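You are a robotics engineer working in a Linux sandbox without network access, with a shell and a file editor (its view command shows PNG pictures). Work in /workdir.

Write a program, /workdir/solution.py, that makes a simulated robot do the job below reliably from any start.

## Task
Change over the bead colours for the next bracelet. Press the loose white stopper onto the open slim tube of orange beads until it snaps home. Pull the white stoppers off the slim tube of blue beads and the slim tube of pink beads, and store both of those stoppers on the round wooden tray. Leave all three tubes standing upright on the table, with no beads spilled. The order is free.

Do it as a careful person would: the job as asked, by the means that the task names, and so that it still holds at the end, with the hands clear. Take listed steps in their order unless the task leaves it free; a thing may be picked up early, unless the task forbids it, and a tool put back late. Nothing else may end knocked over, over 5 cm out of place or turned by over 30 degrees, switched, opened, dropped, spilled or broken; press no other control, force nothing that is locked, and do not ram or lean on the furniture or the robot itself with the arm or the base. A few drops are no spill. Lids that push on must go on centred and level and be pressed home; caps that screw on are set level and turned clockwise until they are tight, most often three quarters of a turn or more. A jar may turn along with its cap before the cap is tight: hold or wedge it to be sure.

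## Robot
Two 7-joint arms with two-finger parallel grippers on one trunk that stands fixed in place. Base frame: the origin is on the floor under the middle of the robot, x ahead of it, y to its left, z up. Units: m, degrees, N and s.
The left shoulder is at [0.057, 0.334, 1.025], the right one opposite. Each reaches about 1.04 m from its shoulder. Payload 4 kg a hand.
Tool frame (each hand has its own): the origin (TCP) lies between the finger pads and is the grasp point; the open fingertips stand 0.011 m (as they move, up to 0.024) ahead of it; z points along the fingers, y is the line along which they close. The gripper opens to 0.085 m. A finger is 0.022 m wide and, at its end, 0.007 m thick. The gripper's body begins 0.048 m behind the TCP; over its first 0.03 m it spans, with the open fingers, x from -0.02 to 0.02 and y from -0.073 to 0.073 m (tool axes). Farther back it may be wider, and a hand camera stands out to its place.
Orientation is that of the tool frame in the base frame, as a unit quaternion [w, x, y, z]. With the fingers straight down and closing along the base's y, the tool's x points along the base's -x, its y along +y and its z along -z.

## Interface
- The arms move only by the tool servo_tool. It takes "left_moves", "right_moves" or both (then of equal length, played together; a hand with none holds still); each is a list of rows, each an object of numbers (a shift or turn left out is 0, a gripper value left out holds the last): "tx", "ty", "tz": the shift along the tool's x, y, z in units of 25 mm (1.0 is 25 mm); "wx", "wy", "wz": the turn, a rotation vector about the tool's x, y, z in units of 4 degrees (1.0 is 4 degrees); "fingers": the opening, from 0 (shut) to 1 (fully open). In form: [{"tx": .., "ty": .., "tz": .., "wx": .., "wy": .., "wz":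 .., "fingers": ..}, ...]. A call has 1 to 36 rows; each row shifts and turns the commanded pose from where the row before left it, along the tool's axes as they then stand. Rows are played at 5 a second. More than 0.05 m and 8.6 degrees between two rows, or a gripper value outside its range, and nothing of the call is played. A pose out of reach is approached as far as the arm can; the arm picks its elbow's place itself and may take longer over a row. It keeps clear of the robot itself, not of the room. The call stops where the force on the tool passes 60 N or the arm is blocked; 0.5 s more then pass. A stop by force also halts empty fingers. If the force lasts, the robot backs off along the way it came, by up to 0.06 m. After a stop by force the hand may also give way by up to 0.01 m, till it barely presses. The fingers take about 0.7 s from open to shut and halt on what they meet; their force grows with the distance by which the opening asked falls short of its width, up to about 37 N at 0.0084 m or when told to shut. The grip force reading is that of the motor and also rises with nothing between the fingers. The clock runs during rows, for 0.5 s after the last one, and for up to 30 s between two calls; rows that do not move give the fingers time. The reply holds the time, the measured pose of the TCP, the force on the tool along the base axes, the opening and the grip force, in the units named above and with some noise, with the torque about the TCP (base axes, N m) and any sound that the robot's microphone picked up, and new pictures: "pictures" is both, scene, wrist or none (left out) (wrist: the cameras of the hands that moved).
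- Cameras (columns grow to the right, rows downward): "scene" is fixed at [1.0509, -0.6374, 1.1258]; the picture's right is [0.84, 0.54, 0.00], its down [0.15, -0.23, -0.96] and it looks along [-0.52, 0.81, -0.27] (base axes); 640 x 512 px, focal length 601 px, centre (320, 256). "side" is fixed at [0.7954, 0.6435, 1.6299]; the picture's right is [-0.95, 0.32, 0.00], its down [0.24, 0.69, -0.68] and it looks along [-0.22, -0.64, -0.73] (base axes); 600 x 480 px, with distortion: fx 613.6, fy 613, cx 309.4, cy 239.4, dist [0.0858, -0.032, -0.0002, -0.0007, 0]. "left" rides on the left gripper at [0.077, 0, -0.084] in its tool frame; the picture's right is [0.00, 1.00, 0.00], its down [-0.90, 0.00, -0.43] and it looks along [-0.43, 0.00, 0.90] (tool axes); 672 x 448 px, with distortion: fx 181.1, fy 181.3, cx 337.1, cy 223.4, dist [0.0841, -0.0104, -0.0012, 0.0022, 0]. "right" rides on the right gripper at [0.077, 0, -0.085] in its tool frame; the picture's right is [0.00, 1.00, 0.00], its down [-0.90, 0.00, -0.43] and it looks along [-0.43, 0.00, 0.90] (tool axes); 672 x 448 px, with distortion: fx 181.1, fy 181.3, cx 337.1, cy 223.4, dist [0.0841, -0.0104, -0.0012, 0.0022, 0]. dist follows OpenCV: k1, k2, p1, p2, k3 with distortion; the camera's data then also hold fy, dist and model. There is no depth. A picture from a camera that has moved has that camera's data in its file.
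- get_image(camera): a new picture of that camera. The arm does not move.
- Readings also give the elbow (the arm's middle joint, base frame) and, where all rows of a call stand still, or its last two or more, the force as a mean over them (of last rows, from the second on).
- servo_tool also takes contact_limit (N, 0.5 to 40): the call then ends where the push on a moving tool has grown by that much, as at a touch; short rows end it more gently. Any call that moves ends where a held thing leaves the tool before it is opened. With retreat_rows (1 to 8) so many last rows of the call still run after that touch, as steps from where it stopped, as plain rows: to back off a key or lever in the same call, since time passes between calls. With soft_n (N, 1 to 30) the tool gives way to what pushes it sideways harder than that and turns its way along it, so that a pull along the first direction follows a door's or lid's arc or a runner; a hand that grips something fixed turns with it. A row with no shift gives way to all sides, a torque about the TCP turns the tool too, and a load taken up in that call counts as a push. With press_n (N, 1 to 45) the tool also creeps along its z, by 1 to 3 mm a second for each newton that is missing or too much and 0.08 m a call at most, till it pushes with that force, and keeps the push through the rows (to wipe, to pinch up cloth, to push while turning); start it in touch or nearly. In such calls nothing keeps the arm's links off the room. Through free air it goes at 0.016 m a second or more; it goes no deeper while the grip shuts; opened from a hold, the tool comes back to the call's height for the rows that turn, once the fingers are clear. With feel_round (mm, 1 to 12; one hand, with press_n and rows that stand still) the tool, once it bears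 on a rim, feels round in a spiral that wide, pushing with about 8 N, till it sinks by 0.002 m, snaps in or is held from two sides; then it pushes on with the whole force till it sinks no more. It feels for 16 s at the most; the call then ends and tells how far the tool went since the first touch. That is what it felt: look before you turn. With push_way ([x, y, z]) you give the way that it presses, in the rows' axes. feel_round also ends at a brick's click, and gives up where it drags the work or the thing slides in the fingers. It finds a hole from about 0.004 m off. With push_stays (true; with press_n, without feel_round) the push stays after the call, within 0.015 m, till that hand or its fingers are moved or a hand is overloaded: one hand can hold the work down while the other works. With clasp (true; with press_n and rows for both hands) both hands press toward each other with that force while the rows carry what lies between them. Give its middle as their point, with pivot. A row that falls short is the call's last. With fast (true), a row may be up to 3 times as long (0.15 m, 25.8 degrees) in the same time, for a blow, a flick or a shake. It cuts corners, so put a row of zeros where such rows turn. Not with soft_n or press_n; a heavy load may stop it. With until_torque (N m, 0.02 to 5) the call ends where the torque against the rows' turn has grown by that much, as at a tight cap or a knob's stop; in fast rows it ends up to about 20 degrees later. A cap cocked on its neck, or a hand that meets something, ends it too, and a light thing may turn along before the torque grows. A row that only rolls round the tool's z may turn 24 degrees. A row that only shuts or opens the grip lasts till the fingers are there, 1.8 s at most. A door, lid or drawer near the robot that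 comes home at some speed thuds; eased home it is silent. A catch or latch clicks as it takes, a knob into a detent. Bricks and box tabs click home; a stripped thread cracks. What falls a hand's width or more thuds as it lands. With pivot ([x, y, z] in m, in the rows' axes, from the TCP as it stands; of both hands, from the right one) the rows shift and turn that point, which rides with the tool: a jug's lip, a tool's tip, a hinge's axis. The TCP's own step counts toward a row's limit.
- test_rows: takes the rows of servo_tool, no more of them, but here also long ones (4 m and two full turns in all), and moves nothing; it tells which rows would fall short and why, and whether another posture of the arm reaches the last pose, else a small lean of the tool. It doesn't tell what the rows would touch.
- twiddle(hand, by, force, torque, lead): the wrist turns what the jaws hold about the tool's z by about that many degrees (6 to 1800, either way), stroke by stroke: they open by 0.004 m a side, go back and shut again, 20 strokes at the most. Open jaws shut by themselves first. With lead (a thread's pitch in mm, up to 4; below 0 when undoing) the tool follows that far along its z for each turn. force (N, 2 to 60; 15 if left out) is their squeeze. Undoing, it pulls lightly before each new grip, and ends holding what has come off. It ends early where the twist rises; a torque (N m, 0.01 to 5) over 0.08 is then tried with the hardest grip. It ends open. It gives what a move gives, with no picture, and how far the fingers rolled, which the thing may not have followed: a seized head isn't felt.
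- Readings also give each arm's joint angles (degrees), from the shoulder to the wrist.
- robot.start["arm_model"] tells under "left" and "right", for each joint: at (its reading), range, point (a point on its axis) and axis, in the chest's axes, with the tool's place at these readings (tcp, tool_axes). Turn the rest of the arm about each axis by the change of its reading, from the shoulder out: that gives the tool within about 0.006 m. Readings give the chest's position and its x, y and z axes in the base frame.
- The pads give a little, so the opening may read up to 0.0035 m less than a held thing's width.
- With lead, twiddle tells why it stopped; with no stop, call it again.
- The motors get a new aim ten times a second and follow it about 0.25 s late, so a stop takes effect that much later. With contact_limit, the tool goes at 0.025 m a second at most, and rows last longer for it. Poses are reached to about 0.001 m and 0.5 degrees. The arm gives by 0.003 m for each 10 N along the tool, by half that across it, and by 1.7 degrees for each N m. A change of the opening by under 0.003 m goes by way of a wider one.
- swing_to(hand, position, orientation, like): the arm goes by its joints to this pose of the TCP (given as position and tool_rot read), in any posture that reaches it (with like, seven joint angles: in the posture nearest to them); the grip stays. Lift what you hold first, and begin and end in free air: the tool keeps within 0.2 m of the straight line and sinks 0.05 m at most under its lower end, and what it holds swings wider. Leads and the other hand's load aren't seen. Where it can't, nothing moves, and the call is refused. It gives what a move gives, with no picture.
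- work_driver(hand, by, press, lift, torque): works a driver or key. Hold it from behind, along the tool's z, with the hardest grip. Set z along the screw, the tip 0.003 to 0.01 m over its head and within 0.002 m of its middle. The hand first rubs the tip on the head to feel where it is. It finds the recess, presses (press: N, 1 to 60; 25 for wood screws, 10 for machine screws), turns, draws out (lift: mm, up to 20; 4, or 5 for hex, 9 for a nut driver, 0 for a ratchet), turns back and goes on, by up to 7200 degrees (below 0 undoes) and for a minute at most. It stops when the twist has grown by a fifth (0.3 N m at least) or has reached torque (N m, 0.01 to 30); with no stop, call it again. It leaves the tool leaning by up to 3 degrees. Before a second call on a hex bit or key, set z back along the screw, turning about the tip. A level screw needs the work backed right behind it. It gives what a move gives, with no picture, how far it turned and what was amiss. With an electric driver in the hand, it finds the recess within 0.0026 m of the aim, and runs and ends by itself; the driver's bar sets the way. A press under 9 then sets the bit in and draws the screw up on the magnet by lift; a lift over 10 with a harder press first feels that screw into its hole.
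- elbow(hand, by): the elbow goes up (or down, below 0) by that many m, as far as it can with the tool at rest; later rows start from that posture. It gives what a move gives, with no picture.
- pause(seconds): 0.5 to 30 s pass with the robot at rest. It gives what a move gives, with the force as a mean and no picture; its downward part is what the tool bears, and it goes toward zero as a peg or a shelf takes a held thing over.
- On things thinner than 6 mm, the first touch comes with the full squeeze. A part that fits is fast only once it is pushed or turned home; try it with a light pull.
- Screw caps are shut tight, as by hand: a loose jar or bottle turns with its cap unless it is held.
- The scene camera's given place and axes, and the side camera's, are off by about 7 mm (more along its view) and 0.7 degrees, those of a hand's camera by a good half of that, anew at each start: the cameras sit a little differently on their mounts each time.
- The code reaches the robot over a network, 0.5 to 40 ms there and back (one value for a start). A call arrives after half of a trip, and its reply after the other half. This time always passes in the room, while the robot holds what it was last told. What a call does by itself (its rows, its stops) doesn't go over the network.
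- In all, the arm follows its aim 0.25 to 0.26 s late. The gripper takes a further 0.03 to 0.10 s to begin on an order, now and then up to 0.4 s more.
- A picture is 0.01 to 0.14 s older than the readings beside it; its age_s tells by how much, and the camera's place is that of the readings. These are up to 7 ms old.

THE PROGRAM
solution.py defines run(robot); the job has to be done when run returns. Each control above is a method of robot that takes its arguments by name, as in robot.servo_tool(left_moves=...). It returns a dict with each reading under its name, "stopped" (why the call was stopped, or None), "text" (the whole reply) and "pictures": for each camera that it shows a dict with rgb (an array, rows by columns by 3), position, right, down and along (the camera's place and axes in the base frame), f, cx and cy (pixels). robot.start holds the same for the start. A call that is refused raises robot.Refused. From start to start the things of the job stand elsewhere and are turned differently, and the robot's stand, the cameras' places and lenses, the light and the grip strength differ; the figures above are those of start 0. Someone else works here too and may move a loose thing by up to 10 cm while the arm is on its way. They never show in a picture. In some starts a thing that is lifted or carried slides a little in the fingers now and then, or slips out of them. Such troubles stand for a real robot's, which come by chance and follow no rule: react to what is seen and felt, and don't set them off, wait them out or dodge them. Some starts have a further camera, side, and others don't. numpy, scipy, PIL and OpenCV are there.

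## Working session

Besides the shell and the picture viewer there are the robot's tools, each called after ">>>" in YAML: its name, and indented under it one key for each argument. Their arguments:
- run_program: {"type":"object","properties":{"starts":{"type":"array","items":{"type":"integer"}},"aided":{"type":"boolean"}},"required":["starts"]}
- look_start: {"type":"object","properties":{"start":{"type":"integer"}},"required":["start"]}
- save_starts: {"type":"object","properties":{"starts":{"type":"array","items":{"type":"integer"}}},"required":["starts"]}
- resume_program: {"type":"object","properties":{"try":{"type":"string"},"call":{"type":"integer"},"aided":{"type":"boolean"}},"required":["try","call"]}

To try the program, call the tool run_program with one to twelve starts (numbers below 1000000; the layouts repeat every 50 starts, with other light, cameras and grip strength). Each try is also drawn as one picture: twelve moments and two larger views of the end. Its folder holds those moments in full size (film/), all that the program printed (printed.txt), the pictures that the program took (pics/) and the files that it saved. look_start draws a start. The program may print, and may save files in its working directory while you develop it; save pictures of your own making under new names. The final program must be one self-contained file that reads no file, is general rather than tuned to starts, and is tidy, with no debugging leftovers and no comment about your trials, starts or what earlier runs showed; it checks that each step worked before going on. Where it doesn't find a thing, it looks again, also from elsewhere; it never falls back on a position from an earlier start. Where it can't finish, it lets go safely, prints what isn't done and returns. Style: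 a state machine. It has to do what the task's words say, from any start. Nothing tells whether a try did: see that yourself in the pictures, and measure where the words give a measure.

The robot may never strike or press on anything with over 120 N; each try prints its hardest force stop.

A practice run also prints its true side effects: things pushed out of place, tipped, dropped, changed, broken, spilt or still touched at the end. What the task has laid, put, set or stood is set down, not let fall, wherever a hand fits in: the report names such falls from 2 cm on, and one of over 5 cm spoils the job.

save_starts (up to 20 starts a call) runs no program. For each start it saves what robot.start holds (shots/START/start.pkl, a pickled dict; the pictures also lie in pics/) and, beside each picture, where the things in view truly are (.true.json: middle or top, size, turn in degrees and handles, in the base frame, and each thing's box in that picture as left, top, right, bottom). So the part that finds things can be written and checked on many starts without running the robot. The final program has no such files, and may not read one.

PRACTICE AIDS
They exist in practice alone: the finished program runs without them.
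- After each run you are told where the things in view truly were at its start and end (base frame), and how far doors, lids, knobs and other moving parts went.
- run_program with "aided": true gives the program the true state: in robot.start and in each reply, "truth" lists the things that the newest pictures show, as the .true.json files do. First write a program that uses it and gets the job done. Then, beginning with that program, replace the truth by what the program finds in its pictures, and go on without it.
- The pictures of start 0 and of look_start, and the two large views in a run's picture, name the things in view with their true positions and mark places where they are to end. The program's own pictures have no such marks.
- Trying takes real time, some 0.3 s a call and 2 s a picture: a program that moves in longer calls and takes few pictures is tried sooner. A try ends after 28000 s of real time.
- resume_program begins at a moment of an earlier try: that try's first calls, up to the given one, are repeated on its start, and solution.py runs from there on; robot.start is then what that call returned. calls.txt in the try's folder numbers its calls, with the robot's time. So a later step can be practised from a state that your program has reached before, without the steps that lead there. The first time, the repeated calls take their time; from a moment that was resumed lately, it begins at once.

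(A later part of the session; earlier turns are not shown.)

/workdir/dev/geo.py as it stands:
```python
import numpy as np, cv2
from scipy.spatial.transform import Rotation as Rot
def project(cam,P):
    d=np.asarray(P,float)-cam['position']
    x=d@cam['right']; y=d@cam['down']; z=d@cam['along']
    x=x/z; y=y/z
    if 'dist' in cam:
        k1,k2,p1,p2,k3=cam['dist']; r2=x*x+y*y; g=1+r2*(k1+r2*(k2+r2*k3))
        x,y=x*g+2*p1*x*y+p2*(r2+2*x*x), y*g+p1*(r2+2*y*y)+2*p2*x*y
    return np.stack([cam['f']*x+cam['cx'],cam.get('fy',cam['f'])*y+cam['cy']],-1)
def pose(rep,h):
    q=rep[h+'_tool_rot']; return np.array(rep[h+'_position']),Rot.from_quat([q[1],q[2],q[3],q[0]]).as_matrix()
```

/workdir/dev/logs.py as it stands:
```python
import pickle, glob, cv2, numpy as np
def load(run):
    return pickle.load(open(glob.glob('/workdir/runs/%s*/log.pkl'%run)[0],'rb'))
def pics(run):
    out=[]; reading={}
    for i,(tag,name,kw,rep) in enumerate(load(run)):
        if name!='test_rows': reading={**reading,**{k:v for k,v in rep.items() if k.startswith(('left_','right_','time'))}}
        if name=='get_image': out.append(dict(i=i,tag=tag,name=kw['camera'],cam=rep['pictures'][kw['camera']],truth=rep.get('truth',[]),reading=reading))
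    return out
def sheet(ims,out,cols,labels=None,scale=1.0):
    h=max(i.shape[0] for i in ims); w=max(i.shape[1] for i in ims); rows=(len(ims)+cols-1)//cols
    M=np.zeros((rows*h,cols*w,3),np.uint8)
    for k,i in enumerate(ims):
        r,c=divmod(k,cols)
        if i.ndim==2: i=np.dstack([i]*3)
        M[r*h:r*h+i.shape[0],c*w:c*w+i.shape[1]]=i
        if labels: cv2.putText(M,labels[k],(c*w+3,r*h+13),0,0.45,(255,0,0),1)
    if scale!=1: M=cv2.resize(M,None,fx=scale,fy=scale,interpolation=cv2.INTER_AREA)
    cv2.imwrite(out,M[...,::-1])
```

>>> run_program:
  starts: [1,2,3,4,5,7,8,9]
  aided: true

```text
start 1: the program ran to its end; ended at 119 s after 102 calls; force stops 0; side effects: none; picture: runs/007_start1/film.png
truly, at the start (base frame, m): seed bead tube middle [0.57, -0.052, 0.8], turned 150.0 degrees; seed bead tube middle [0.574, 0.027, 0.8], turned -119.0 degrees; round wooden tray middle [0.834, 0.031, 0.766], turned -150.0 degrees; seed bead tube middle [0.771, 0.241, 0.8], turned 51.0 degrees; bead tube stopper middle [0.574, 0.027, 0.842], turned -119.0 degrees; bead tube stopper middle [0.62, -0.12, 0.767], turned -90.0 degrees; bead tube stopper middle [0.771, 0.241, 0.842], turned 51.0 degrees; resin pendant middle [0.803, 0.306, 0.763], turned -60.0 degrees
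truly, at the end (base frame, m): seed bead tube middle [0.571, -0.052, 0.8], turned 149.0 degrees; seed bead tube middle [0.574, 0.027, 0.8], turned -119.0 degrees; round wooden tray middle [0.834, 0.031, 0.766], turned -150.0 degrees; seed bead tube middle [0.772, 0.241, 0.8], turned 50.0 degrees; small glue tube middle [0.823, 0.06, 0.769], turned -48.0 degrees; small glue tube middle [0.807, 0.066, 0.771], turned -48.0 degrees; long beading needle middle [0.802, 0.014, 0.826], turned -153.0 degrees; long beading needle middle [0.805, 0.012, 0.827], turned -153.0 degrees; long beading needle middle [0.801, 0.014, 0.826], turned -153.0 degrees; long beading needle middle [0.802, 0.013, 0.827], turned -152.0 degrees; glue tube cap middle [0.795, 0.035, 0.77], turned -48.0 degrees; bead tube stopper middle [0.869, 0.017, 0.771], turned -85.0 degrees; bead tube stopper middle [0.887, 0.023, 0.775], turned 69.0 degrees; glue tube cap middle [0.778, 0.041, 0.77], turned -48.0 degrees; small flowered vase middle [0.799, 0.003, 0.789], turned -150.0 degrees; round nose pliers handle middle [0.858, 0.221, 0.764], turned to -0.0 degrees (shut 0.0, open 13.0)
truly, parts that move: tool drawer slides from 0 (shut) to 320 (open) mm: 0 at the start, 0 to 0 on the way, 0 at the end; round nose pliers handle turns from 0 (shut) to 13 (open) degrees: -0 at the start, -0 to -0 on the way, -0 at the end; spinner switch turns from -20 (shut) to 20 (open) degrees: -20 at the start, -20 to -20 on the way, -20 at the end
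swing True 5.4 [-56.8, 16.3, -49.3, 135.3, -84.6, 25.1, 130.9]
swing True 10.8 [-56.7, 16.2, -49.0, 135.2, -83.9, 25.2, 130.3]
fetch left [30. 55.] 0.0257
   width 0.0196 [0.2, -0.8, 0.1]
   in hand 23.5 [-12.3  -0.4  22.7] tilt 1 w 0.0196
   in hand 25.3 [-12.   -0.1  23.1] tilt 1 w 0.0196
hold orange 25.3 [ 70.  70. -70.  55.] 0.0211
   in hand 29.1 [-12.   -0.1  23.2] tilt 1 w 0.0196
   width 0.0184 [0.4, -0.5, 0.8]
   in hand 34.7 [-11.9  -0.2  23.5] tilt 1 w 0.0196
   press 38.7 ['the left tool went since the first touch: [-0.0006, -0.0004, -0.0049]', 'heard: snap', 'stopped in row 3 (left hand): it sank and bears again, or is held from']
   in hand 38.7 [-12.1   0.5  22.7] tilt 1 w 0.0196
    [([0.57, -0.052, 0.842], 1), ([0.574, 0.027, 0.842], 0), ([0.771, 0.241, 0.842], 0)] [-0.0006  0.0002 -0.0087 -0.0871  1.6809]
hold blue 46.7 [   0.   70. -100.   55.] 0.016
   test right hand would fall short: row 15 (row 15: the arm can't take that pose from this posture; short by 0.007 m and 1.0 degrees; another posture of the arm reaches the last pose)
hold blue 46.7 [  10.   70. -100.   55.] 0.0166
   width 0.0187 [0.9, -0.2, 0.4]
   width 0.0199 [0.0, 0.1, -0.8]
   blue held 66.9 ['heard: pop']
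   in hand 66.9 [-10.6  -0.4  22.3] tilt 0 w 0.0199
   in hand 72.1 [-11.   -0.1  21.8] tilt 0 w 0.0199
   in hand 74.4 [-10.5  -0.1  21.7] tilt 13 w 0.0199
store 74.4 [ 0.036 -0.012] [-65.  59.] 0.014
   in hand 77.3 [-10.5   0.1  21.6] tilt 4 w 0.0199
   in hand 79.6 [-10.4  -0.2  21.7] tilt 4 w 0.0199
   blue tray near 83.7 ['stopped in row 7 (left hand): the force on the tool changed by as much']
   set [ 0.0008 -0.0012  0.0006 -0.0146 -0.0652] [0.5, -0.7, 0.3]
hold pink 88.8 [ 70.  70. -60.  55.] 0.0198
   width 0.0177 [-1.2, -0.8, 1.0]
   width 0.0197 [0.5, 0.9, 0.3]
   pink held 104.0 ['heard: pop']
   in hand 104.0 [-10.   -0.3  23.2] tilt 0 w 0.0197
   in hand 109.2 [-10.3   0.6  23.9] tilt 0 w 0.0197
   in hand 113.2 [-10.2  -0.2  28. ] tilt 14 w 0.0179
store 113.2 [0.024 0.018] [-51.  51.] 0.0173
   in hand 115.7 [-10.4  -1.1  27.9] tilt 7 w 0.0179
   in hand 117.2 [-10.9  -0.3  28.3] tilt 7 w 0.0179
   pink tray near 118.7 ['stopped in row 5 (left hand): the held thing left the tool; the comman']
SETBACK stopped in row 5 (left hand): the held thing left the tool; the commanded pose is now the measured one
118.7 [([0.869, 0.017, 0.771], 0), ([0.887, 0.023, 0.775], 110)]

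start 2: the program ran to its end; ended at 52 s after 41 calls; force stops 0; side effects: none; picture: runs/007_start2/film.png
truly, at the start (base frame, m): seed bead tube middle [0.644, -0.359, 0.8], turned 65.0 degrees; seed bead tube middle [0.588, 0.135, 0.8], turned -176.0 degrees; round wooden tray middle [0.784, -0.019, 0.766], turned -150.0 degrees; seed bead tube middle [0.557, -0.114, 0.8], turned 59.0 degrees; bead tube stopper middle [0.588, 0.135, 0.842], turned -176.0 degrees; bead tube stopper middle [0.557, -0.114, 0.842], turned 59.0 degrees; bead tube stopper middle [0.57, -0.17, 0.767], turned -90.0 degrees; long beading needle middle [0.751, -0.036, 0.826], turned -153.0 degrees; long beading needle middle [0.752, -0.036, 0.826], turned -153.0 degrees; long beading needle middle [0.752, -0.037, 0.827], turned -152.0 degrees; long beading needle middle [0.755, -0.038, 0.827], turned -153.0 degrees; glue tube cap middle [0.728, -0.009, 0.77], turned -48.0 degrees; glue tube cap middle [0.745, -0.015, 0.77], turned -48.0 degrees
truly, at the end (base frame, m): seed bead tube middle [0.643, -0.358, 0.8], turned 65.0 degrees; seed bead tube middle [0.588, 0.135, 0.8], turned -176.0 degrees; round wooden tray middle [0.784, -0.019, 0.766], turned -150.0 degrees; seed bead tube middle [0.557, -0.114, 0.8], turned 59.0 degrees; bead tube stopper middle [0.643, -0.358, 0.842], turned -178.0 degrees; polished cabochon stone middle [0.725, -0.52, 0.765], turned -90.0 degrees; polished cabochon stone middle [0.75, -0.56, 0.765], turned -90.0 degrees; round medallion blank middle [0.72, -0.605, 0.762], turned -90.0 degrees; bead tube stopper middle [0.557, -0.114, 0.842], turned 59.0 degrees; round medallion blank middle [0.765, -0.64, 0.762], turned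 -90.0 degrees; green and gold bead strand middle [0.903, -0.297, 0.764]; white and gold bead strand middle [0.903, -0.44, 0.765]; gold and rainbow bead strand middle [0.887, -0.174, 0.762]; long beading needle middle [0.755, -0.038, 0.827], turned -153.0 degrees; long beading needle middle [0.752, -0.037, 0.827], turned -152.0 degrees; long beading needle middle [0.752, -0.036, 0.826], turned -153.0 degrees
truly, parts that move: round nose pliers handle turns from 0 (shut) to 13 (open) degrees: -0 at the start, -0 to -0 on the way, -0 at the end
swing True 5.3 [-57.4, 16.5, -49.8, 135.2, -83.7, 25.0, 130.1]
swing True 11.8 [-57.1, 16.5, -50.0, 134.9, -83.2, 24.6, 129.6]
fetch left [20. 55.] 0.0131
   width 0.0202 [0.5, -0.3, -0.1]
   in hand 24.3 [-10.7   0.   23.3] tilt 0 w 0.0202
   in hand 26.1 [-10.9  -0.2  23.3] tilt 0 w 0.0202
hold orange 26.1 [ 60.  70. -70.  55.] 0.0198
   in hand 30.3 [-10.6   0.1  23.2] tilt 0 w 0.0202
   width 0.0189 [0.0, 1.4, 0.9]
   in hand 36.1 [-10.1  -0.   23.1] tilt 0 w 0.0202
   press 43.3 ['the left tool went since the first touch: [0.0001, -0.0015, -0.005]', 'heard: snap', 'stopped in row 3 (left hand): it sank and bears again, or is held from']
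   in hand 43.3 [-10.9  -0.   22.7] tilt 0 w 0.0197
    [([0.643, -0.358, 0.842], 0), ([0.557, -0.114, 0.842], 0)] [-0.0001  0.0009 -0.008   1.4286  1.921 ]
SETBACK the left hand fell short
51.8 [([0.643, -0.358, 0.842], 0), ([0.557, -0.114, 0.842], 0)]

start 3: the program ran to its end; ended at 55 s after 41 calls; force stops 0; side effects: none; picture: runs/007_start3/film.png
truly, at the start (base frame, m): seed bead tube middle [0.902, -0.14, 0.8], turned -60.0 degrees; seed bead tube middle [0.617, -0.03, 0.8], turned -165.0 degrees; round wooden tray middle [0.884, 0.031, 0.766], turned -150.0 degrees; seed bead tube middle [0.679, 0.342, 0.8], turned 43.0 degrees; bead tube stopper middle [0.617, -0.03, 0.842], turned -165.0 degrees; bead tube stopper middle [0.679, 0.342, 0.842], turned 43.0 degrees; bead tube stopper middle [0.67, -0.12, 0.767], turned -90.0 degrees
truly, at the end (base frame, m): seed bead tube middle [0.903, -0.14, 0.8], turned -58.0 degrees; seed bead tube middle [0.617, -0.03, 0.8], turned -165.0 degrees; round wooden tray middle [0.884, 0.031, 0.766], turned -150.0 degrees; seed bead tube middle [0.679, 0.342, 0.8], turned 43.0 degrees; bead tube stopper middle [0.903, -0.14, 0.842], turned -149.0 degrees; green and gold bead strand middle [1.003, -0.247, 0.764]; gold and rainbow bead strand middle [0.987, -0.124, 0.762]; long beading needle middle [0.855, 0.012, 0.827], turned -153.0 degrees; long beading needle middle [0.852, 0.013, 0.827], turned -152.0 degrees; long beading needle middle [0.851, 0.014, 0.826], turned -153.0 degrees; small flowered vase middle [0.849, 0.003, 0.789], turned -150.0 degrees; glue tube cap middle [0.845, 0.035, 0.77], turned -48.0 degrees; glue tube cap middle [0.828, 0.041, 0.77], turned -48.0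 degrees; small glue tube middle [0.873, 0.06, 0.769], turned -48.0 degrees; white and gold bead strand middle [1.003, -0.39, 0.765]; small glue tube middle [0.857, 0.066, 0.771], turned -48.0 degrees
truly, parts that move: tool drawer slides from 0 (shut) to 320 (open) mm: 0 at the start, 0 to 0 on the way, 0 at the end
swing True 6.2 [-57.0, 16.5, -49.6, 135.5, -85.4, 24.9, 132.1]
swing True 11.8 [-56.3, 15.9, -48.8, 135.2, -84.1, 25.1, 130.3]
fetch left [20. 55.] 0.0381
   width 0.0204 [0.6, -0.8, 0.2]
   in hand 24.2 [-9.9  0.2 22.3] tilt 1 w 0.0204
   in hand 26.0 [-10.    0.1  22.7] tilt 1 w 0.0204
hold orange 26.0 [ 60.  70. -40.  55.] 0.013
   in hand 30.4 [-10.    0.4  22.1] tilt 1 w 0.0204
   width 0.0181 [0.2, 0.4, -0.8]
   in hand 36.5 [-10.2  -0.2  22.7] tilt 1 w 0.0204
   press 46.5 ['the left tool went since the first touch: [0.0011, 0.0005, -0.0014]', 'heard: snap', 'stopped in row 3 (left hand): it sank and bears again, or is held from']
   in hand 46.5 [-10.   -0.1  22.9] tilt 1 w 0.0204
    [([0.904, -0.14, 0.842], 1)] [ 0.0016  0.0013 -0.0086 -0.7215  2.2223]
SETBACK the left hand fell short
54.8 [([0.903, -0.14, 0.842], 0)]

start 4: the program ran to its end; ended at 129 s after 107 calls; force stops 0; side effects: none; picture: runs/007_start4/film.png
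truly, at the start (base frame, m): seed bead tube middle [0.761, -0.07, 0.8], turned -52.0 degrees; seed bead tube middle [0.649, 0.128, 0.8], turned -123.0 degrees; round wooden tray middle [0.884, 0.081, 0.766], turned -150.0 degrees; seed bead tube middle [0.726, 0.325, 0.8], turned 67.0 degrees; bead tube stopper middle [0.649, 0.128, 0.842], turned -123.0 degrees; bead tube stopper middle [0.726, 0.325, 0.842], turned 67.0 degrees; bead tube stopper middle [0.67, -0.07, 0.767], turned -90.0 degrees
truly, at the end (base frame, m): seed bead tube middle [0.762, -0.069, 0.8], turned -52.0 degrees; seed bead tube middle [0.649, 0.128, 0.8], turned -124.0 degrees; round wooden tray middle [0.884, 0.081, 0.766], turned -150.0 degrees; seed bead tube middle [0.727, 0.324, 0.8], turned 68.0 degrees; bead tube stopper middle [0.762, -0.069, 0.842], turned -91.0 degrees; glue tube cap middle [0.828, 0.091, 0.77], turned -48.0 degrees; long beading needle middle [0.851, 0.064, 0.826], turned -153.0 degrees; tool drawer middle [0.739, 0.37, 0.641], slid to 0.0 (shut 0.0, open 0.32); long beading needle middle [0.852, 0.064, 0.826], turned -153.0 degrees; long beading needle middle [0.852, 0.063, 0.827], turned -152.0 degrees; polished cabochon stone middle [0.825, -0.42, 0.765], turned -90.0 degrees; long beading needle middle [0.855, 0.062, 0.827], turned -153.0 degrees; resin pendant middle [0.853, 0.356, 0.763], turned -60.0 degrees
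truly, parts that move: tool drawer slides from 0 (shut) to 320 (open) mm: 0 at the start, 0 to 0 on the way, 0 at the end; round nose pliers handle turns from 0 (shut) to 13 (open) degrees: -0 at the start, -0 to -0 on the way, -0 at the end; spinner switch turns from -20 (shut) to 20 (open) degrees: -20 at the start, -20 to -20 on the way, -20 at the end
swing True 6.5 [-57.2, 16.5, -50.0, 135.4, -84.9, 24.5, 131.2]
swing True 12.0 [-57.3, 16.4, -50.0, 135.3, -84.3, 24.7, 130.5]
fetch left [-50.  55.] 0.0519
   width 0.0197 [-0.6, 0.6, 0.5]
   in hand 22.6 [-9.9 -0.1 23.2] tilt 1 w 0.0197
   in hand 24.3 [-10.7  -0.3  24. ] tilt 1 w 0.0197
hold orange 24.3 [ 80.  70. -50.  55.] 0.0198
   in hand 26.6 [-10.4  -0.8  24. ] tilt 1 w 0.0197
   width 0.0185 [0.4, -0.6, -1.0]
   in hand 32.1 [-10.2  -0.2  23.1] tilt 1 w 0.0197
   press 40.6 ['the left tool went since the first touch: [-0.0027, 0.0033, -0.0049]', 'heard: snap', 'stopped in row 3 (left hand): it sank and bears again, or is held from']
   in hand 40.6 [-10.3   0.1  23.7] tilt 1 w 0.0197
    [([0.762, -0.069, 0.842], 1), ([0.649, 0.128, 0.842], 0)] [-0.0012  0.0023 -0.008  -0.7232  1.8745]
hold blue 48.9 [ 60.  70. -70.  55.] 0.0198
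   width 0.0188 [-0.1, -1.6, 0.2]
   width 0.0202 [-0.8, -0.4, 0.0]
   blue held 63.1 ['heard: pop']
   in hand 63.1 [-9.9  0.6 21.8] tilt 1 w 0.0202
   in hand 68.5 [-10.1   0.2  21.4] tilt 1 w 0.0202
   in hand 70.8 [-9.9 -0.5 21.8] tilt 13 w 0.0202
store 70.8 [ 0.036 -0.006] [-58.  59.] 0.0123
   in hand 73.8 [-10.    0.3  21.8] tilt 3 w 0.0202
   in hand 75.5 [-10.    0.3  22. ] tilt 3 w 0.0202
   blue tray near 80.0 ['stopped in row 9 (left hand): the force on the tool changed by as much']
   set [ 0.0011 -0.0016 -0.0006 -0.1341 -0.0638] [-0.4, -0.4, 1.3]
hold pink 85.5 [ 50.  70. -80.  55.] 0.0198
   width 0.0176 [0.7, -0.6, 0.1]
   width 0.0198 [0.4, -0.1, 0.0]
   pink held 100.5 ['heard: pop']
   in hand 100.5 [-9.6  0.1 21.6] tilt 0 w 0.0198
   in hand 105.9 [-8.7  0.1 21.6] tilt 0 w 0.0198
   in hand 111.8 [-9.4 -0.5 21.4] tilt 13 w 0.0198
store 111.8 [0.018 0.018] [-51.  51.] 0.0143
   in hand 114.4 [-9.6  0.3 21.8] tilt 4 w 0.0198
   in hand 115.9 [-9.6  0.1 21.9] tilt 4 w 0.0198
   pink tray near 120.3 ['stopped in row 8 (left hand): the force on the tool changed by as much']
   set [-0.0005  0.0004 -0.0008 -0.0175  0.0175] [-0.1, 0.2, 1.3]
128.5 [([0.762, -0.069, 0.842], 0)]

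start 5: the program ran to its end; ended at 65 s after 36 calls; force stops 0; side effects: bead tube is still touched; picture: runs/007_start5/film.png
truly, at the start (base frame, m): seed bead tube middle [0.689, -0.398, 0.8], turned -124.0 degrees; seed bead tube middle [0.694, 0.141, 0.8], turned -157.0 degrees; round wooden tray middle [0.834, -0.019, 0.766], turned -150.0 degrees; seed bead tube middle [0.544, -0.003, 0.8], turned -75.0 degrees; bead tube stopper middle [0.544, -0.003, 0.842], turned -75.0 degrees; bead tube stopper middle [0.694, 0.141, 0.842], turned -157.0 degrees
truly, at the end (base frame, m): seed bead tube middle [0.689, -0.399, 0.8], turned -127.0 degrees; seed bead tube middle [0.694, 0.141, 0.8], turned -157.0 degrees; round wooden tray middle [0.834, -0.019, 0.766], turned -150.0 degrees; seed bead tube middle [0.544, -0.003, 0.8], turned -75.0 degrees; bead tube stopper middle [0.69, -0.399, 0.843], turned -109.0 degrees; polished cabochon stone middle [0.775, -0.52, 0.765], turned -90.0 degrees; polished cabochon stone middle [0.8, -0.56, 0.765], turned -90.0 degrees; round medallion blank middle [0.77, -0.605, 0.762], turned -90.0 degrees; round medallion blank middle [0.815, -0.64, 0.762], turned -90.0 degrees; white and gold bead strand middle [0.953, -0.44, 0.765]; green and gold bead strand middle [0.953, -0.297, 0.764]; gold and rainbow bead strand middle [0.937, -0.174, 0.762]; red and gold bead strand middle [0.977, -0.622, 0.764]; small flowered vase middle [0.799, -0.047, 0.789], turned -150.0 degrees; long beading needle middle [0.805, -0.038, 0.827], turned -153.0 degrees; kitchen scale middle [0.865, -0.77, 0.769], turned -90.0 degrees
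truly, parts that move: tool drawer slides from 0 (shut) to 320 (open) mm: 0 at the start, 0 to 0 on the way, 0 at the end; round nose pliers handle turns from 0 (shut) to 13 (open) degrees: -0 at the start, -0 to -0 on the way, -0 at the end
swing True 5.7 [-58.8, 17.2, -52.3, 135.3, -84.5, 23.4, 131.0]
swing True 19.3 [-57.8, 16.7, -50.7, 135.3, -84.6, 24.4, 131.2]
fetch left [-40.  55.] 0.0411
   width 0.0195 [-0.8, 0.2, 0.6]
   in hand 29.0 [-11.9  -0.5  22.5] tilt 0 w 0.0195
   in hand 31.5 [-12.4  -0.3  22.8] tilt 0 w 0.0195
hold orange 31.5 [ 70.  70. -60.  55.] 0.0198
   in hand 36.9 [-12.1   0.3  22.1] tilt 0 w 0.0195
   width 0.0178 [-0.2, 0.2, -0.2]
   in hand 43.1 [-11.6   0.5  22.2] tilt 0 w 0.0195
   press 62.1 ['the left tool went since the first touch: [0.0002, -0.0004, -0.0002]']
   in hand 62.1 [-11.7  -0.4  22.7] tilt 0 w 0.0195
    [([0.69, -0.399, 0.843], 0)] [-0.0001 -0.001  -0.0068  0.2645  0.489 ]
   press 64.3 ['heard: snap']
SETBACK the left hand fell short
65.4 [([0.69, -0.399, 0.843], 0)]

start 7: the program ran to its end; ended at 124 s after 107 calls; force stops 0; side effects: none; picture: runs/007_start7/film.png
truly, at the start (base frame, m): seed bead tube middle [0.764, -0.076, 0.8], turned 153.0 degrees; seed bead tube middle [0.591, -0.164, 0.8], turned -10.0 degrees; round wooden tray middle [0.784, 0.081, 0.766], turned -150.0 degrees; seed bead tube middle [0.627, 0.218, 0.8], turned 157.0 degrees; bead tube stopper middle [0.591, -0.164, 0.842], turned -10.0 degrees; bead tube stopper middle [0.627, 0.218, 0.842], turned 157.0 degrees; bead tube stopper middle [0.57, -0.07, 0.767], turned -90.0 degrees; long beading needle middle [0.752, 0.064, 0.826], turned -153.0 degrees; long beading needle middle [0.752, 0.063,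 0.827], turned -152.0 degrees; long beading needle middle [0.755, 0.062, 0.827], turned -153.0 degrees; glue tube cap middle [0.728, 0.091, 0.77], turned -48.0 degrees; small flowered vase middle [0.749, 0.053, 0.789], turned -150.0 degrees; glue tube cap middle [0.745, 0.085, 0.77], turned -48.0 degrees; small glue tube middle [0.757, 0.116, 0.771], turned -48.0 degrees
truly, at the end (base frame, m): seed bead tube middle [0.764, -0.074, 0.8], turned 152.0 degrees; seed bead tube middle [0.59, -0.164, 0.8], turned -10.0 degrees; round wooden tray middle [0.784, 0.081, 0.766], turned -150.0 degrees; seed bead tube middle [0.628, 0.217, 0.8], turned 157.0 degrees; glue tube cap middle [0.728, 0.091, 0.77], turned -48.0 degrees; bead tube stopper middle [0.764, -0.074, 0.842], turned -59.0 degrees; long beading needle middle [0.751, 0.064, 0.826], turned -153.0 degrees; long beading needle middle [0.752, 0.064, 0.826], turned -153.0 degrees; long beading needle middle [0.752, 0.063, 0.827], turned -152.0 degrees; resin pendant middle [0.753, 0.356, 0.763], turned -60.0 degrees; long beading needle middle [0.755, 0.062, 0.827], turned -153.0 degrees; small glue tube middle [0.756, 0.116, 0.771], turned -48.0 degrees; polished cabochon stone middle [0.725, -0.42, 0.765], turned -90.0 degrees; glue tube cap middle [0.745, 0.085, 0.77], turned -48.0 degrees; small flowered vase middle [0.749, 0.053, 0.789], turned -150.0 degrees; small glue tube middle [0.773, 0.11, 0.769], turned -48.0 degrees
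truly, parts that move: spinner switch turns from -20 (shut) to 20 (open) degrees: -20 at the start, -20 to -20 on the way, -20 at the end; round nose pliers handle turns from 0 (shut) to 13 (open) degrees: -0 at the start, -0 to -0 on the way, -0 at the end
swing True 5.5 [-57.4, 16.4, -50.0, 135.1, -83.7, 24.7, 130.1]
swing True 11.0 [-56.7, 16.3, -49.3, 135.3, -84.4, 24.9, 130.9]
fetch left [-50.  55.] 0.0639
   width 0.0195 [0.4, 0.1, -0.1]
   in hand 19.8 [-9.9 -0.3 23.2] tilt 2 w 0.0195
   in hand 22.3 [-9.5  0.2 23.7] tilt 2 w 0.0195
hold orange 22.3 [ 80.  70. -20.  55.] 0.016
   in hand 25.4 [-9.8  0.1 23.6] tilt 2 w 0.0195
   width 0.0183 [0.4, -0.1, 1.9]
   in hand 31.8 [-10.    0.3  23.2] tilt 2 w 0.0195
   press 39.8 ['the left tool went since the first touch: [-0.0033, 0.0019, -0.0049]', 'heard: snap', 'stopped in row 3 (left hand): it sank and bears again, or is held from']
   in hand 39.8 [-10.    0.2  23.4] tilt 1 w 0.0195
    [([0.764, -0.075, 0.842], 1), ([0.591, -0.164, 0.842], 0)] [-0.0016  0.0008 -0.0083 -0.6111  1.9077]
hold blue 49.1 [ 60.  70. -70.  55.] 0.0198
   width 0.0176 [0.4, 0.6, 0.0]
   width 0.0203 [-0.5, 0.2, -0.3]
   blue held 63.5 ['heard: pop']
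   in hand 63.5 [-10.5   0.4  21.7] tilt 0 w 0.0203
   in hand 69.3 [-14.7  -0.3  24.3] tilt 1 w 0.0192
   in hand 71.7 [-14.7  -0.4  24.6] tilt 14 w 0.0192
store 71.7 [ 0.03  -0.018] [-79.  59.] 0.0179
   in hand 74.7 [-14.4   0.3  24.5] tilt 3 w 0.0192
   in hand 76.2 [-15.3   0.1  24.3] tilt 3 w 0.0192
   blue tray near 79.8 ['stopped in row 5 (left hand): the force on the tool changed by as much']
   set [ 0.0015 -0.0014  0.0049  0.2937  0.161 ] [0.6, -0.3, 1.2]
hold pink 85.0 [ 60.  70. -70.  55.] 0.0198
   width 0.0188 [0.8, -0.5, -0.1]
   width 0.0195 [2.6, 0.1, 1.0]
   pink held 98.7 ['heard: pop']
   in hand 98.7 [-7.5 -0.6 23.7] tilt 0 w 0.0195
   in hand 104.1 [-7.1 -0.2 24.1] tilt 0 w 0.0195
   in hand 106.2 [-8.2 -0.2 24.4] tilt 13 w 0.0195
store 106.2 [0.024 0.018] [-51.  51.] 0.0181
   in hand 108.8 [-7.9  0.5 24. ] tilt 4 w 0.0195
   in hand 110.3 [-8.1  0.3 24.1] tilt 4 w 0.0195
   pink tray near 115.6 ['stopped in row 9 (left hand): the force on the tool changed by as much']
   set [-0.0016  0.0004 -0.0011  0.0928  0.0218] [0.0, 0.1, 0.9]
123.7 [([0.764, -0.074, 0.842], 0)]

start 8: the program ran to its end; ended at 81 s after 63 calls; force stops 0; side effects: none; picture: runs/007_start8/film.png
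truly, at the start (base frame, m): seed bead tube middle [0.776, -0.24, 0.8], turned 12.0 degrees; seed bead tube middle [0.695, 0.178, 0.8], turned 53.0 degrees; round wooden tray middle [0.884, 0.031, 0.766], turned -150.0 degrees; seed bead tube middle [0.655, 0.353, 0.8], turned 35.0 degrees; bead tube stopper middle [0.655, 0.353, 0.842], turned 35.0 degrees; bead tube stopper middle [0.695, 0.178, 0.842], turned 53.0 degrees
truly, at the end (base frame, m): seed bead tube middle [0.777, -0.239, 0.8], turned 11.0 degrees; seed bead tube middle [0.697, 0.177, 0.8], turned 52.0 degrees; round wooden tray middle [0.884, 0.031, 0.766], turned -150.0 degrees; seed bead tube middle [0.655, 0.353, 0.8], turned 35.0 degrees; long beading needle middle [0.851, 0.014, 0.826], turned -153.0 degrees; long beading needle middle [0.852, 0.014, 0.826], turned -153.0 degrees; long beading needle middle [0.852, 0.013, 0.827], turned -152.0 degrees; long beading needle middle [0.855, 0.012, 0.827], turned -153.0 degrees; small glue tube middle [0.857, 0.066, 0.771], turned -48.0 degrees; glue tube cap middle [0.828, 0.041, 0.77], turned -48.0 degrees; glue tube cap middle [0.845, 0.035, 0.77], turned -48.0 degrees; small glue tube middle [0.873, 0.06, 0.769], turned -48.0 degrees; bead tube stopper middle [0.776, 0.013, 0.769], turned 37.0 degrees; small flowered vase middle [0.849, 0.003, 0.789], turned -150.0 degrees; round nose pliers handle middle [0.908, 0.221, 0.764], turned to -0.0 degrees (shut 0.0, open 13.0); round nose pliers middle [0.934, 0.212, 0.764], turned -82.0 degrees
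truly, parts that move: tool drawer slides from 0 (shut) to 320 (open) mm: 0 at the start, 0 to 0 on the way, 0 at the end; round nose pliers handle turns from 0 (shut) to 13 (open) degrees: -0 at the start, -0 to -0 on the way, -0 at the end
swing True 5.6 [-56.4, 16.1, -49.2, 135.3, -84.6, 24.8, 130.8]
swing True 19.6 [-57.1, 16.2, -49.7, 135.1, -83.4, 24.8, 129.6]
fetch left [-50.  55.] 0.1344
   width 0.0197 [-0.5, -0.6, 0.2]
   in hand 29.0 [-10.9  -0.1  22.8] tilt 2 w 0.0197
   in hand 30.7 [-10.5  -0.1  22.3] tilt 2 w 0.0197
hold orange 30.7 [ 70.  70. -60.  55.] 0.0198
   in hand 34.0 [-10.6   0.6  22.3] tilt 2 w 0.0197
   width 0.0185 [0.4, 0.0, -0.6]
   in hand 39.5 [-10.2  -0.1  22.7] tilt 2 w 0.0197
   press 52.1 ['the left tool went since the first touch: [0.001, 0.002, -0.0013]', 'heard: snap', 'stopped in row 3 (left hand): it sank and bears again, or is held from']
   in hand 52.1 [-10.7  -0.5  21.8] tilt 1 w 0.0197
    [([0.777, -0.239, 0.842], 1)] [ 0.0013  0.001  -0.0085 -0.6127  2.4399]
hold blue 60.1 [ 70.  70. -60.  55.] 0.0198
   width 0.0176 [-0.1, 0.0, -0.3]
   width 0.0203 [1.0, 0.2, -0.2]
   blue held 73.8 ['heard: pop']
   in hand 73.8 [-9.4  0.3 22.4] tilt 0 w 0.0203
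   in hand 79.0 [-9.9  0.3 22.8] tilt 0 w 0.0203
   blue up 80.5 ['heard: thud', 'stopped in row 4 (left hand): the held thing left the tool; the comman']
SETBACK stopped in row 4 (left hand): the held thing left the tool; the commanded pose is now the measured one
80.5 [([0.776, 0.013, 0.769], 47)]

start 9: the program ran to its end; ended at 29 s after 21 calls; force stops 0; side effects: none; picture: runs/007_start9/film.png
truly, at the start (base frame, m): seed bead tube middle [0.552, -0.014, 0.8], turned -96.0 degrees; seed bead tube middle [0.523, 0.15, 0.8], turned -149.0 degrees; round wooden tray middle [0.834, 0.031, 0.766], turned -150.0 degrees; seed bead tube middle [0.495, 0.293, 0.8], turned 83.0 degrees; bead tube stopper middle [0.495, 0.293, 0.842], turned 83.0 degrees; bead tube stopper middle [0.62, -0.12, 0.767], turned -90.0 degrees; bead tube stopper middle [0.523, 0.15, 0.842], turned -149.0 degrees; long beading needle middle [0.801, 0.014, 0.826], turned -153.0 degrees; long beading needle middle [0.802, 0.013, 0.827], turned -152.0 degrees; long beading needle middle [0.802, 0.014, 0.826], turned -153.0 degrees; long beading needle middle [0.805, 0.012, 0.827], turned -153.0 degrees
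truly, at the end (base frame, m): seed bead tube middle [0.552, -0.014, 0.8], turned -96.0 degrees; seed bead tube middle [0.523, 0.15, 0.8], turned -149.0 degrees; round wooden tray middle [0.834, 0.031, 0.766], turned -150.0 degrees; seed bead tube middle [0.495, 0.293, 0.8], turned 83.0 degrees; bead tube stopper middle [0.62, -0.144, 0.767], turned -42.0 degrees; long beading needle middle [0.801, 0.014, 0.826], turned -153.0 degrees; long beading needle middle [0.802, 0.013, 0.827], turned -152.0 degrees; long beading needle middle [0.802, 0.014, 0.826], turned -153.0 degrees; long beading needle middle [0.805, 0.012, 0.827], turned -153.0 degrees; small flowered vase middle [0.799, 0.003, 0.789], turned -150.0 degrees; glue tube cap middle [0.778, 0.041, 0.77], turned -48.0 degrees; bead tube stopper middle [0.523, 0.15, 0.842], turned -149.0 degrees; glue tube cap middle [0.795, 0.035, 0.77], turned -48.0 degrees; small glue tube middle [0.807, 0.066, 0.771], turned -48.0 degrees; small glue tube middle [0.823, 0.06, 0.769], turned -48.0 degrees; gold and rainbow bead strand middle [0.937, -0.124, 0.762]
truly, parts that move: tool drawer slides from 0 (shut) to 320 (open) mm: 0 at the start, 0 to 0 on the way, 0 at the end
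swing True 8.8 [-57.2, 16.3, -49.9, 135.3, -84.1, 24.6, 130.5]
swing True 14.4 [-56.5, 15.9, -49.1, 135.3, -84.5, 25.0, 130.4]
fetch left [-0. 55.] 0.029
   width 0.0197 [0.2, 0.7, -0.3]
   in hand 26.2 [-11.    0.3  23.2] tilt 2 w 0.0197
   fetch lifted 27.9 ['heard: thud']
   in hand 27.9 [-135.9   25.4  110.7] tilt 0 w 0.0001
hold orange 27.9 [ 70.  70. -60.  55.] 0.0198
   fetch lifted 28.9 ['stopped in row 2 (left hand): the held thing left the tool; the comman']
SETBACK stopped in row 2 (left hand): the held thing left the tool; the commanded pose is now the measured one
28.9 [([0.62, -0.144, 0.767], 0), ([0.523, 0.15, 0.842], 0)]
```

```bash
cd /workdir/dev; cat > show.py <<'EOF'
import sys
from logs import *
from geo import *
np.set_printoptions(precision=4,suppress=True,linewidth=200)
run=sys.argv[1]; a=int(sys.argv[2]); b=int(sys.argv[3]); hands=sys.argv[4:] or ['left']
for i,(tag,name,kw,rep) in enumerate(load(run)):
    if a<=i<=b and name not in('get_image','test_rows'):
        for h in hands:
            rows=kw.get(h+'_moves',[]); tot=np.array([[r.get(k,0) for k in ('tx','ty','tz')] for r in rows]).sum(0)*25 if rows else None
            p,R=pose(rep,h); hd=np.degrees(np.arctan2(R[0,1],-R[1,1])); ln=np.degrees(np.arctan2(R[2,0],-R[2,2]))
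            print(i,tag,rep['time_s'],h[0],len(rows),None if tot is None else tot.round(1),p,round(hd,1),round(ln,1),'F',rep[h+'_force'],'w',rep[h+'_width'],rep[h+'_joint angles'],(rep['stopped'] or '')[:40])
EOF
python3 show.py 007_start2 29 37; echo; python3 show.py 007_start3 30 37; echo; python3 show.py 007_start5 26 37
```

```text
30 press 43.3 l 3 [0. 0. 0.] [ 0.638  -0.3459  0.8635] -68.6 56.9 F [-0.4, -0.1, 0.6] w 0.0197 [20.3, 84.0, -74.8, 55.3, -92.5, -24.7, 167.4] stopped in row 3 (left hand): it sank an
31 press 44.6 l 3 [0 0 0] [ 0.6376 -0.346   0.8628] -68.6 56.9 F [-0.3, 0.2, -0.2] w 0.0377 [20.4, 84.0, -74.8, 55.3, -92.5, -24.7, 167.4] 
32 press 46.7 l 4 [ 21.3  -1.2 -11.8] [ 0.6399 -0.346   0.8864] -69.8 55.3 F [-0.2, 0.6, -0.6] w 0.0377 [20.8, 88.5, -92.0, 51.6, -86.2, -37.4, 175.5] 
35 orange capped 48.5 l 0 None [ 0.64   -0.346   0.8863] -69.8 55.2 F [-0.8, 0.2, 0.3] w 0.0377 [20.8, 88.5, -92.0, 51.6, -86.2, -37.4, 175.5] 
36 orange capped 50.2 l 0 None [ 0.64   -0.346   0.8863] -69.8 55.3 F [-1.1, 0.7, 1.0] w 0.0377 [20.8, 88.5, -92.0, 51.6, -86.2, -37.4, 175.5] 
37 orange capped 51.8 l 7 [ 42.8   0.  -30. ] [ 0.6402 -0.3463  0.9071] -69.8 55.3 F [0.2, 0.5, -0.4] w 0.0377 [21.0, 86.8, -92.6, 51.0, -87.6, -38.9, 176.1] 

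30 press 46.5 l 3 [0. 0. 0.] [ 0.8937 -0.1307  0.8628] -40.7 57.2 F [-0.3, -0.4, 2.2] w 0.0204 [10.7, 90.4, -89.3, 34.2, -84.7, -32.2, 171.9] stopped in row 3 (left hand): it sank an
31 press 48.0 l 3 [0 0 0] [ 0.8941 -0.131   0.862 ] -40.5 57.2 F [0.3, -0.7, -1.2] w 0.0377 [10.9, 90.5, -89.4, 33.8, -84.9, -32.3, 172.4] 
32 press 49.5 l 4 [ 20.8   1.9 -13.8] [ 0.8921 -0.133   0.8863] -40.1 54.8 F [0.2, -0.1, 0.1] w 0.0377 [12.9, 87.7, -89.8, 30.8, -86.8, -37.2, 174.3] 
35 orange capped 51.1 l 0 None [ 0.8924 -0.1325  0.8862] -40.1 54.8 F [-0.1, -0.3, 0.6] w 0.0377 [12.9, 87.7, -89.8, 30.8, -86.8, -37.2, 174.3] 
36 orange capped 52.9 l 0 None [ 0.8924 -0.1325  0.8862] -40.1 54.8 F [0.6, -0.5, 0.7] w 0.0377 [12.9, 87.7, -89.8, 30.8, -86.8, -37.2, 174.3] 
37 orange capped 54.8 l 7 [ 42.8   0.  -30. ] [ 0.894  -0.1319  0.9238] -39.6 55.0 F [-0.7, -0.1, -0.3] w 0.0377 [13.8, 85.9, -95.3, 28.9, -83.7, -41.3, 175.4] 

27 orange held 44.4 l 3 [-12.2  -0.4   9.5] [ 0.683  -0.3874  0.8721] -59.8 55.0 F [-0.7, -0.4, -0.2] w 0.0195 [32.1, 88.1, -86.7, 32.8, -86.5, -35.2, 171.1] 
30 press 62.1 l 3 [0. 0. 0.] [ 0.6835 -0.3888  0.8655] -59.7 55.5 F [-0.2, 1.0, 7.4] w 0.0195 [32.0, 88.4, -84.5, 33.2, -87.3, -33.2, 170.2] 
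31 press 64.3 l 3 [0 0 0] [ 0.6838 -0.3891  0.8656] -59.7 55.5 F [0.6, 0.5, -0.6] w 0.0378 [32.1, 88.4, -84.5, 33.0, -87.5, -33.3, 170.4] 
32 press 65.4 l 3 [ 17.4  -0.2 -14. ] [ 0.6802 -0.3864  0.8789] -60.1 54.8 F [-0.7, -1.0, -0.2] w 0.0378 [31.9, 87.1, -85.3, 33.2, -88.9, -35.4, 171.6] 
```

```bash
cd /workdir/dev; python3 - <<'EOF'
from logs import *
from geo import *
np.set_printoptions(precision=4,suppress=True,linewidth=200)
for run,a,b in (('007_start9',10,22),('007_start8',54,64),('007_start1',86,103),('007_start7',54,66)):
    print(run)
    for i,(tag,name,kw,rep) in enumerate(load(run)):
        if a<=i<=b and name not in('get_image','test_rows'):
            p,R=pose(rep,'left'); st=[(t['centre'],t['tilt']) for t in rep.get('truth',[]) if t['name']=='bead tube stopper' and abs(t['centre'][2]-.842)>.0015]
            print(i,tag,rep['time_s'],len(kw.get('left_moves',[])),p,'w',rep['left_width'],rep['left_gripper_force'],(rep['stopped'] or '')[:60],[l for l in rep['text'].split('\n') if l.startswith('heard')],st)
EOF
```

```text
007_start9
11 fetch near 23.4 5 [ 0.6078 -0.1196  0.7894] w 0.0383 0.0  [] [([0.62, -0.12, 0.767], 0)]
12 fetch near 24.9 3 [ 0.6078 -0.1196  0.7894] w 0.0197 36.7  [] [([0.62, -0.12, 0.767], 2)]
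13 fetch near 26.2 4 [ 0.6073 -0.1208  0.8143] w 0.0197 36.9  [] [([0.62, -0.121, 0.792], 2)]
15 fetch lifted 27.9 6 [ 0.6072 -0.1191  0.9419] w 0.0001 7.8  ['heard: thud'] [([0.62, -0.144, 0.767], 0)]
17 fetch lifted 28.9 10 [ 0.6044 -0.1111  0.9401] w 0.0001 29.1 stopped in row 2 (left hand): the held thing left the tool;  [] [([0.62, -0.144, 0.767], 0)]
007_start8
55 blue pulled 75.6 0 [0.6902 0.1876 0.8866] w 0.0203 37.0  [] [([0.696, 0.177, 0.866], 0)]
56 blue pulled 77.1 0 [0.6902 0.1876 0.8865] w 0.0203 36.5  [] [([0.696, 0.176, 0.866], 0)]
57 blue pulled 79.0 7 [0.6897 0.1874 0.9392] w 0.0203 37.1  [] [([0.696, 0.176, 0.918], 0)]
59 blue up 80.5 4 [0.7783 0.1369 0.9391] w 0.0004 29.2 stopped in row 4 (left hand): the held thing left the tool;  ['heard: thud'] [([0.776, 0.013, 0.769], 47)]
007_start1
88 pink pulled 105.8 0 [0.7651 0.2514 0.8874] w 0.0197 32.1  [] [([0.772, 0.24, 0.866], 0)]
89 pink pulled 107.3 0 [0.7651 0.2513 0.8874] w 0.0197 31.9  [] [([0.772, 0.24, 0.866], 0)]
90 pink pulled 109.2 7 [0.7647 0.2522 0.9401] w 0.0197 31.5  [] [([0.771, 0.24, 0.918], 0)]
92 pink up 113.2 17 [0.7537 0.1225 0.9396] w 0.0179 31.7  [] [([0.761, 0.114, 0.912], 14), ([0.87, 0.018, 0.771], 0)]
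95 pink tray look 115.7 2 [0.8247 0.086  0.9377] w 0.0179 31.7  [] [([0.835, 0.075, 0.912], 7), ([0.87, 0.018, 0.771], 0)]
96 pink tray look 117.2 5 [0.8262 0.0885 0.8433] w 0.0179 31.7  [] [([0.836, 0.077, 0.817], 7), ([0.87, 0.018, 0.771], 0)]
98 pink tray near 118.7 8 [0.8384 0.0748 0.8242] w 0.0 26.3 stopped in row 5 (left hand): the held thing left the tool;  [] [([0.869, 0.017, 0.771], 0), ([0.887, 0.023, 0.775], 110)]
007_start7
55 blue pulled 65.7 0 [ 0.5872 -0.1536  0.8878] w 0.0203 43.5  [] [([0.591, -0.164, 0.867], 0)]
56 blue pulled 67.4 0 [ 0.5871 -0.1536  0.8878] w 0.0203 43.9  [] [([0.591, -0.164, 0.867], 0)]
57 blue pulled 69.3 7 [ 0.5887 -0.1523  0.939 ] w 0.0192 43.8  [] [([0.593, -0.163, 0.913], 1)]
59 blue up 71.7 9 [0.7071 0.171  0.9391] w 0.0192 43.9  [] [([0.711, 0.167, 0.911], 14)]
62 blue tray look 74.7 5 [0.8037 0.1175 0.9389] w 0.0192 43.8  [] [([0.806, 0.104, 0.914], 3)]
63 blue tray look 76.2 5 [0.8036 0.1168 0.8346] w 0.0192 43.8  [] [([0.806, 0.104, 0.809], 3)]
65 blue tray near 78.3 8 [0.8133 0.0751 0.7973] w 0.0192 43.6  [] [([0.816, 0.062, 0.772], 3)]
66 blue tray near 79.8 9 [0.8128 0.0753 0.7957] w 0.0192 44.0 stopped in row 5 (left hand): the force on the tool changed  [] [([0.815, 0.062, 0.771], 3)]
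```

```bash
cd /workdir/dev; python3 - <<'EOF'
from logs import *
import pprint
L=load('007_start2')
m=L[0][3]['arm_model']
for h in ('left','right'):
    print(h)
    v=m[h]
    pprint.pprint(v,width=200,compact=True)
print(L[37][3]['text'])
EOF
python3 show.py 007_start2 1 29 | cut -c1-220
```

```text
left
{'at': [20.8, 22.52, -18.76, 69.82, 7.02, 88.7, 141.62],
 'axis': [[0.0, 0.0, -1.0], [0.3552, 0.9348, 0.0], [0.3581, -0.1361, 0.9237], [0.614, 0.7796, -0.1232], [0.7837, -0.6207, -0.0217], [0.6208, 0.7839, -0.0011], [0.0001, -0.0015, -1.0]],
 'point': [[0.06, 0.33, -0.1284], [0.0619, 0.335, 0.0], [0.1395, 0.3124, 0.1943], [0.2109, 0.2788, 0.3895], [0.3704, 0.1444, 0.3857], [0.4533, 0.0785, 0.3834], [0.4532, 0.0781, 0.2159]],
 'range': [[-175.0, 175.0], [-126.0, 126.0], [-175.0, 175.0], [2.0, 145.0], [-175.0, 175.0], [-117.0, 117.0], [-175.0, 175.0]],
 'slides': [False, False, False, False, False, False, False],
 'tcp': [0.4532, 0.0779, 0.0739],
 'tool_axes': [[-1.0, -0.0001, -0.0001], [-0.0001, 1.0, -0.0015], [0.0001, -0.0015, -1.0]]}
right
{'at': [-50.64, 31.85, -87.53, 86.71, 31.85, 91.46, 144.46],
 'axis': [[0.0, 0.0, 1.0], [0.7732, 0.6342, 0.0], [-0.3347, 0.408, -0.8494], [-0.5048, 0.6835, 0.5273], [-0.8136, -0.5808, -0.0261], [-0.581, 0.8139, -0.0003], [-0.0007, -0.0001, 1.0]],
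 'point': [[0.06, -0.33, -0.1284], [0.0558, -0.3334, 0.0], [0.1213, -0.4233, 0.1787], [0.1885, -0.5048, 0.3608], [0.3549, -0.3794, 0.3696], [0.441, -0.3177, 0.3723], [0.441, -0.3175, 0.2049]],
 'range': [[-175.0, 175.0], [-126.0, 126.0], [-175.0, 175.0], [2.0, 145.0], [-175.0, 175.0], [-117.0, 117.0], [-175.0, 175.0]],
 'slides': [False, False, False, False, False, False, False],
 'tcp': [0.4411, -0.3175, 0.0628],
 'tool_axes': [[-1.0, 0.0003, -0.0007], [0.0003, 1.0, 0.0001], [0.0007, 0.0001, -1.0]]}
time_s: 51.8
left_position: [0.6402, -0.3463, 0.9071]
left_tool_rot: [0.265, 0.727, -0.507, 0.381]
left_force: [0.2, 0.5, -0.4]
left_wrist_torque: [0.02, -0.03, -0.01]
left_width: 0.0377
left_gripper_force: 0.0
left_joint angles: [21.0, 86.8, -92.6, 51.0, -87.6, -38.9, 176.1]
left_elbow: [0.456, 0.188, 1.0536]
left hand out of reach, approached as far as the arm can: row 2 (row 2: joint 7 at its end (1 is at the shoulder); short by 0.013 m and 0.0 degrees)
right_position: [0.6105, -0.4135, 0.8504]
right_tool_rot: [-0.29, 0.709, 0.407, 0.496]
right_force: [0.0, -0.4, 0.0]
right_wrist_torque: [0.0, -0.03, -0.05]
right_width: 0.0466
right_gripper_force: 0.1
right_joint angles: [-56.3, 66.0, -28.9, 87.8, -51.0, 59.5, 138.6]
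right_elbow: [0.2658, -0.65, 1.1992]
left joints allow a turn about the tool's z of: [0.0, -350.0]
right joints allow a turn about the tool's z of: [320.0, -120.0]
chest position: [-0.0001, 0.0, 1.0247]
chest axes: [[1.0, 0.0, 0.0], [0.0, 1.0, 0.0], [0.0, 0.0, 1.0]]
1  5.3 l 0 None [0.4693 0.2405 0.9702] -42.1 48.0 F [0.3, -0.3, 1.3] w 0.0855 [-57.4, 16.5, -49.8, 135.2, -83.7, 25.0, 130.1] 
2  11.8 l 0 None [0.4694 0.2402 0.9703] -42.1 48.2 F [0.0, 0.2, 0.1] w 0.0855 [-57.3, 16.5, -49.8, 135.2, -83.6, 25.0, 130.1] 
7 survey 18.0 l 11 [ 90.  362.9 153.3] [ 0.5585 -0.1741  0.9383] 20.1 55.0 F [0.4, 0.1, -0.9] w 0.0385 [50.9, 65.0, -42.3, 54.6, -88.3, -92.5, 66.4] 
9 fetch hover 19.9 l 7 [-103.2   -0.    72.3] [ 0.5584 -0.174   0.8148] 20.1 55.0 F [-0.9, -0.2, 0.2] w 0.0385 [51.7, 74.7, -38.7, 56.6, -85.2, -87.1, 56.2] 
11 fetch near 21.5 l 5 [-20.5  -0.   14.3] [ 0.5579 -0.1743  0.789 ] 20.1 55.0 F [-0.1, 0.3, -0.4] w 0.0385 [51.6, 77.4, -39.4, 55.9, -83.4, -86.8, 54.8] 
12 fetch near 23.0 l 3 [0 0 0] [ 0.558  -0.1743  0.789 ] 20.0 55.1 F [0.5, -0.3, -0.1] w 0.0202 [51.6, 77.4, -39.4, 55.9, -83.4, -86.8, 54.8] 
13 fetch near 24.3 l 4 [ 20.5   0.  -14.3] [ 0.5588 -0.1744  0.8151] 20.1 55.0 F [-0.4, 0.3, 0.5] w 0.0202 [51.3, 75.0, -39.9, 56.5, -84.4, -87.7, 56.4] 
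15 fetch lifted 26.1 l 6 [103.2   0.  -72.3] [ 0.558  -0.1746  0.9403] 20.1 54.9 F [-0.2, -0.7, -0.3] w 0.0202 [51.2, 64.7, -41.8, 54.4, -88.8, -92.4, 66.6] 
17 fetch lifted 30.3 l 13 [ 72.  118.2 102.8] [ 0.6393 -0.345   0.94  ] -68.5 55.0 F [-0.6, -0.7, 0.0] w 0.0202 [21.5, 79.1, -81.1, 50.7, -99.8, -35.3, 175.0] 
20 orange hover 32.5 l 8 [-42.8   0.   30. ] [ 0.6402 -0.3448  0.8887] -68.5 55.0 F [0.3, 0.2, -0.4] w 0.0202 [21.0, 82.5, -78.2, 52.6, -96.8, -30.5, 172.4] 
23 orange near 34.4 l 0 None [ 0.6401 -0.3448  0.8886] -68.5 55.0 F [0.2, 0.3, 0.8] w 0.0202 [21.1, 82.5, -78.2, 52.6, -96.8, -30.5, 172.5] 
24 orange near 36.1 l 0 None [ 0.6401 -0.3448  0.8885] -68.5 55.0 F [0.3, 0.7, -0.1] w 0.0202 [21.1, 82.5, -78.2, 52.6, -96.8, -30.5, 172.5] 
27 orange held 37.5 l 4 [-14.    1.4   8.4] [ 0.6376 -0.3435  0.8715] -68.5 55.0 F [0.3, 0.0, -0.3] w 0.0202 [20.7, 83.4, -76.8, 53.8, -95.3, -28.7, 170.6] 
```

```bash
cd /workdir/dev; python3 - <<'EOF'
from logs import *
from geo import *
ims=[];lab=[]
for run,P in (('007_start8',[0.776,0.013,0.769]),('007_start1',[0.88,0.02,0.775]),('007_start9',[0.62,-0.144,0.767])):
    for p in pics(run):
        if p['tag']=='final':
            u=project(p['cam'],P).astype(int); im=cv2.copyMakeBorder(p['cam']['rgb'],400,400,400,400,0)[u[1]+370:u[1]+430,u[0]+370:u[0]+430]
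            if im.shape[:2]!=(60,60): im=np.zeros((60,60,3),np.uint8)
            ims.append(cv2.resize(im,None,fx=6,fy=6,interpolation=cv2.INTER_CUBIC)); lab.append(run+' '+p['name'])
sheet(ims,'m1.png',4,lab)
EOF
```

```text
(no output)
```

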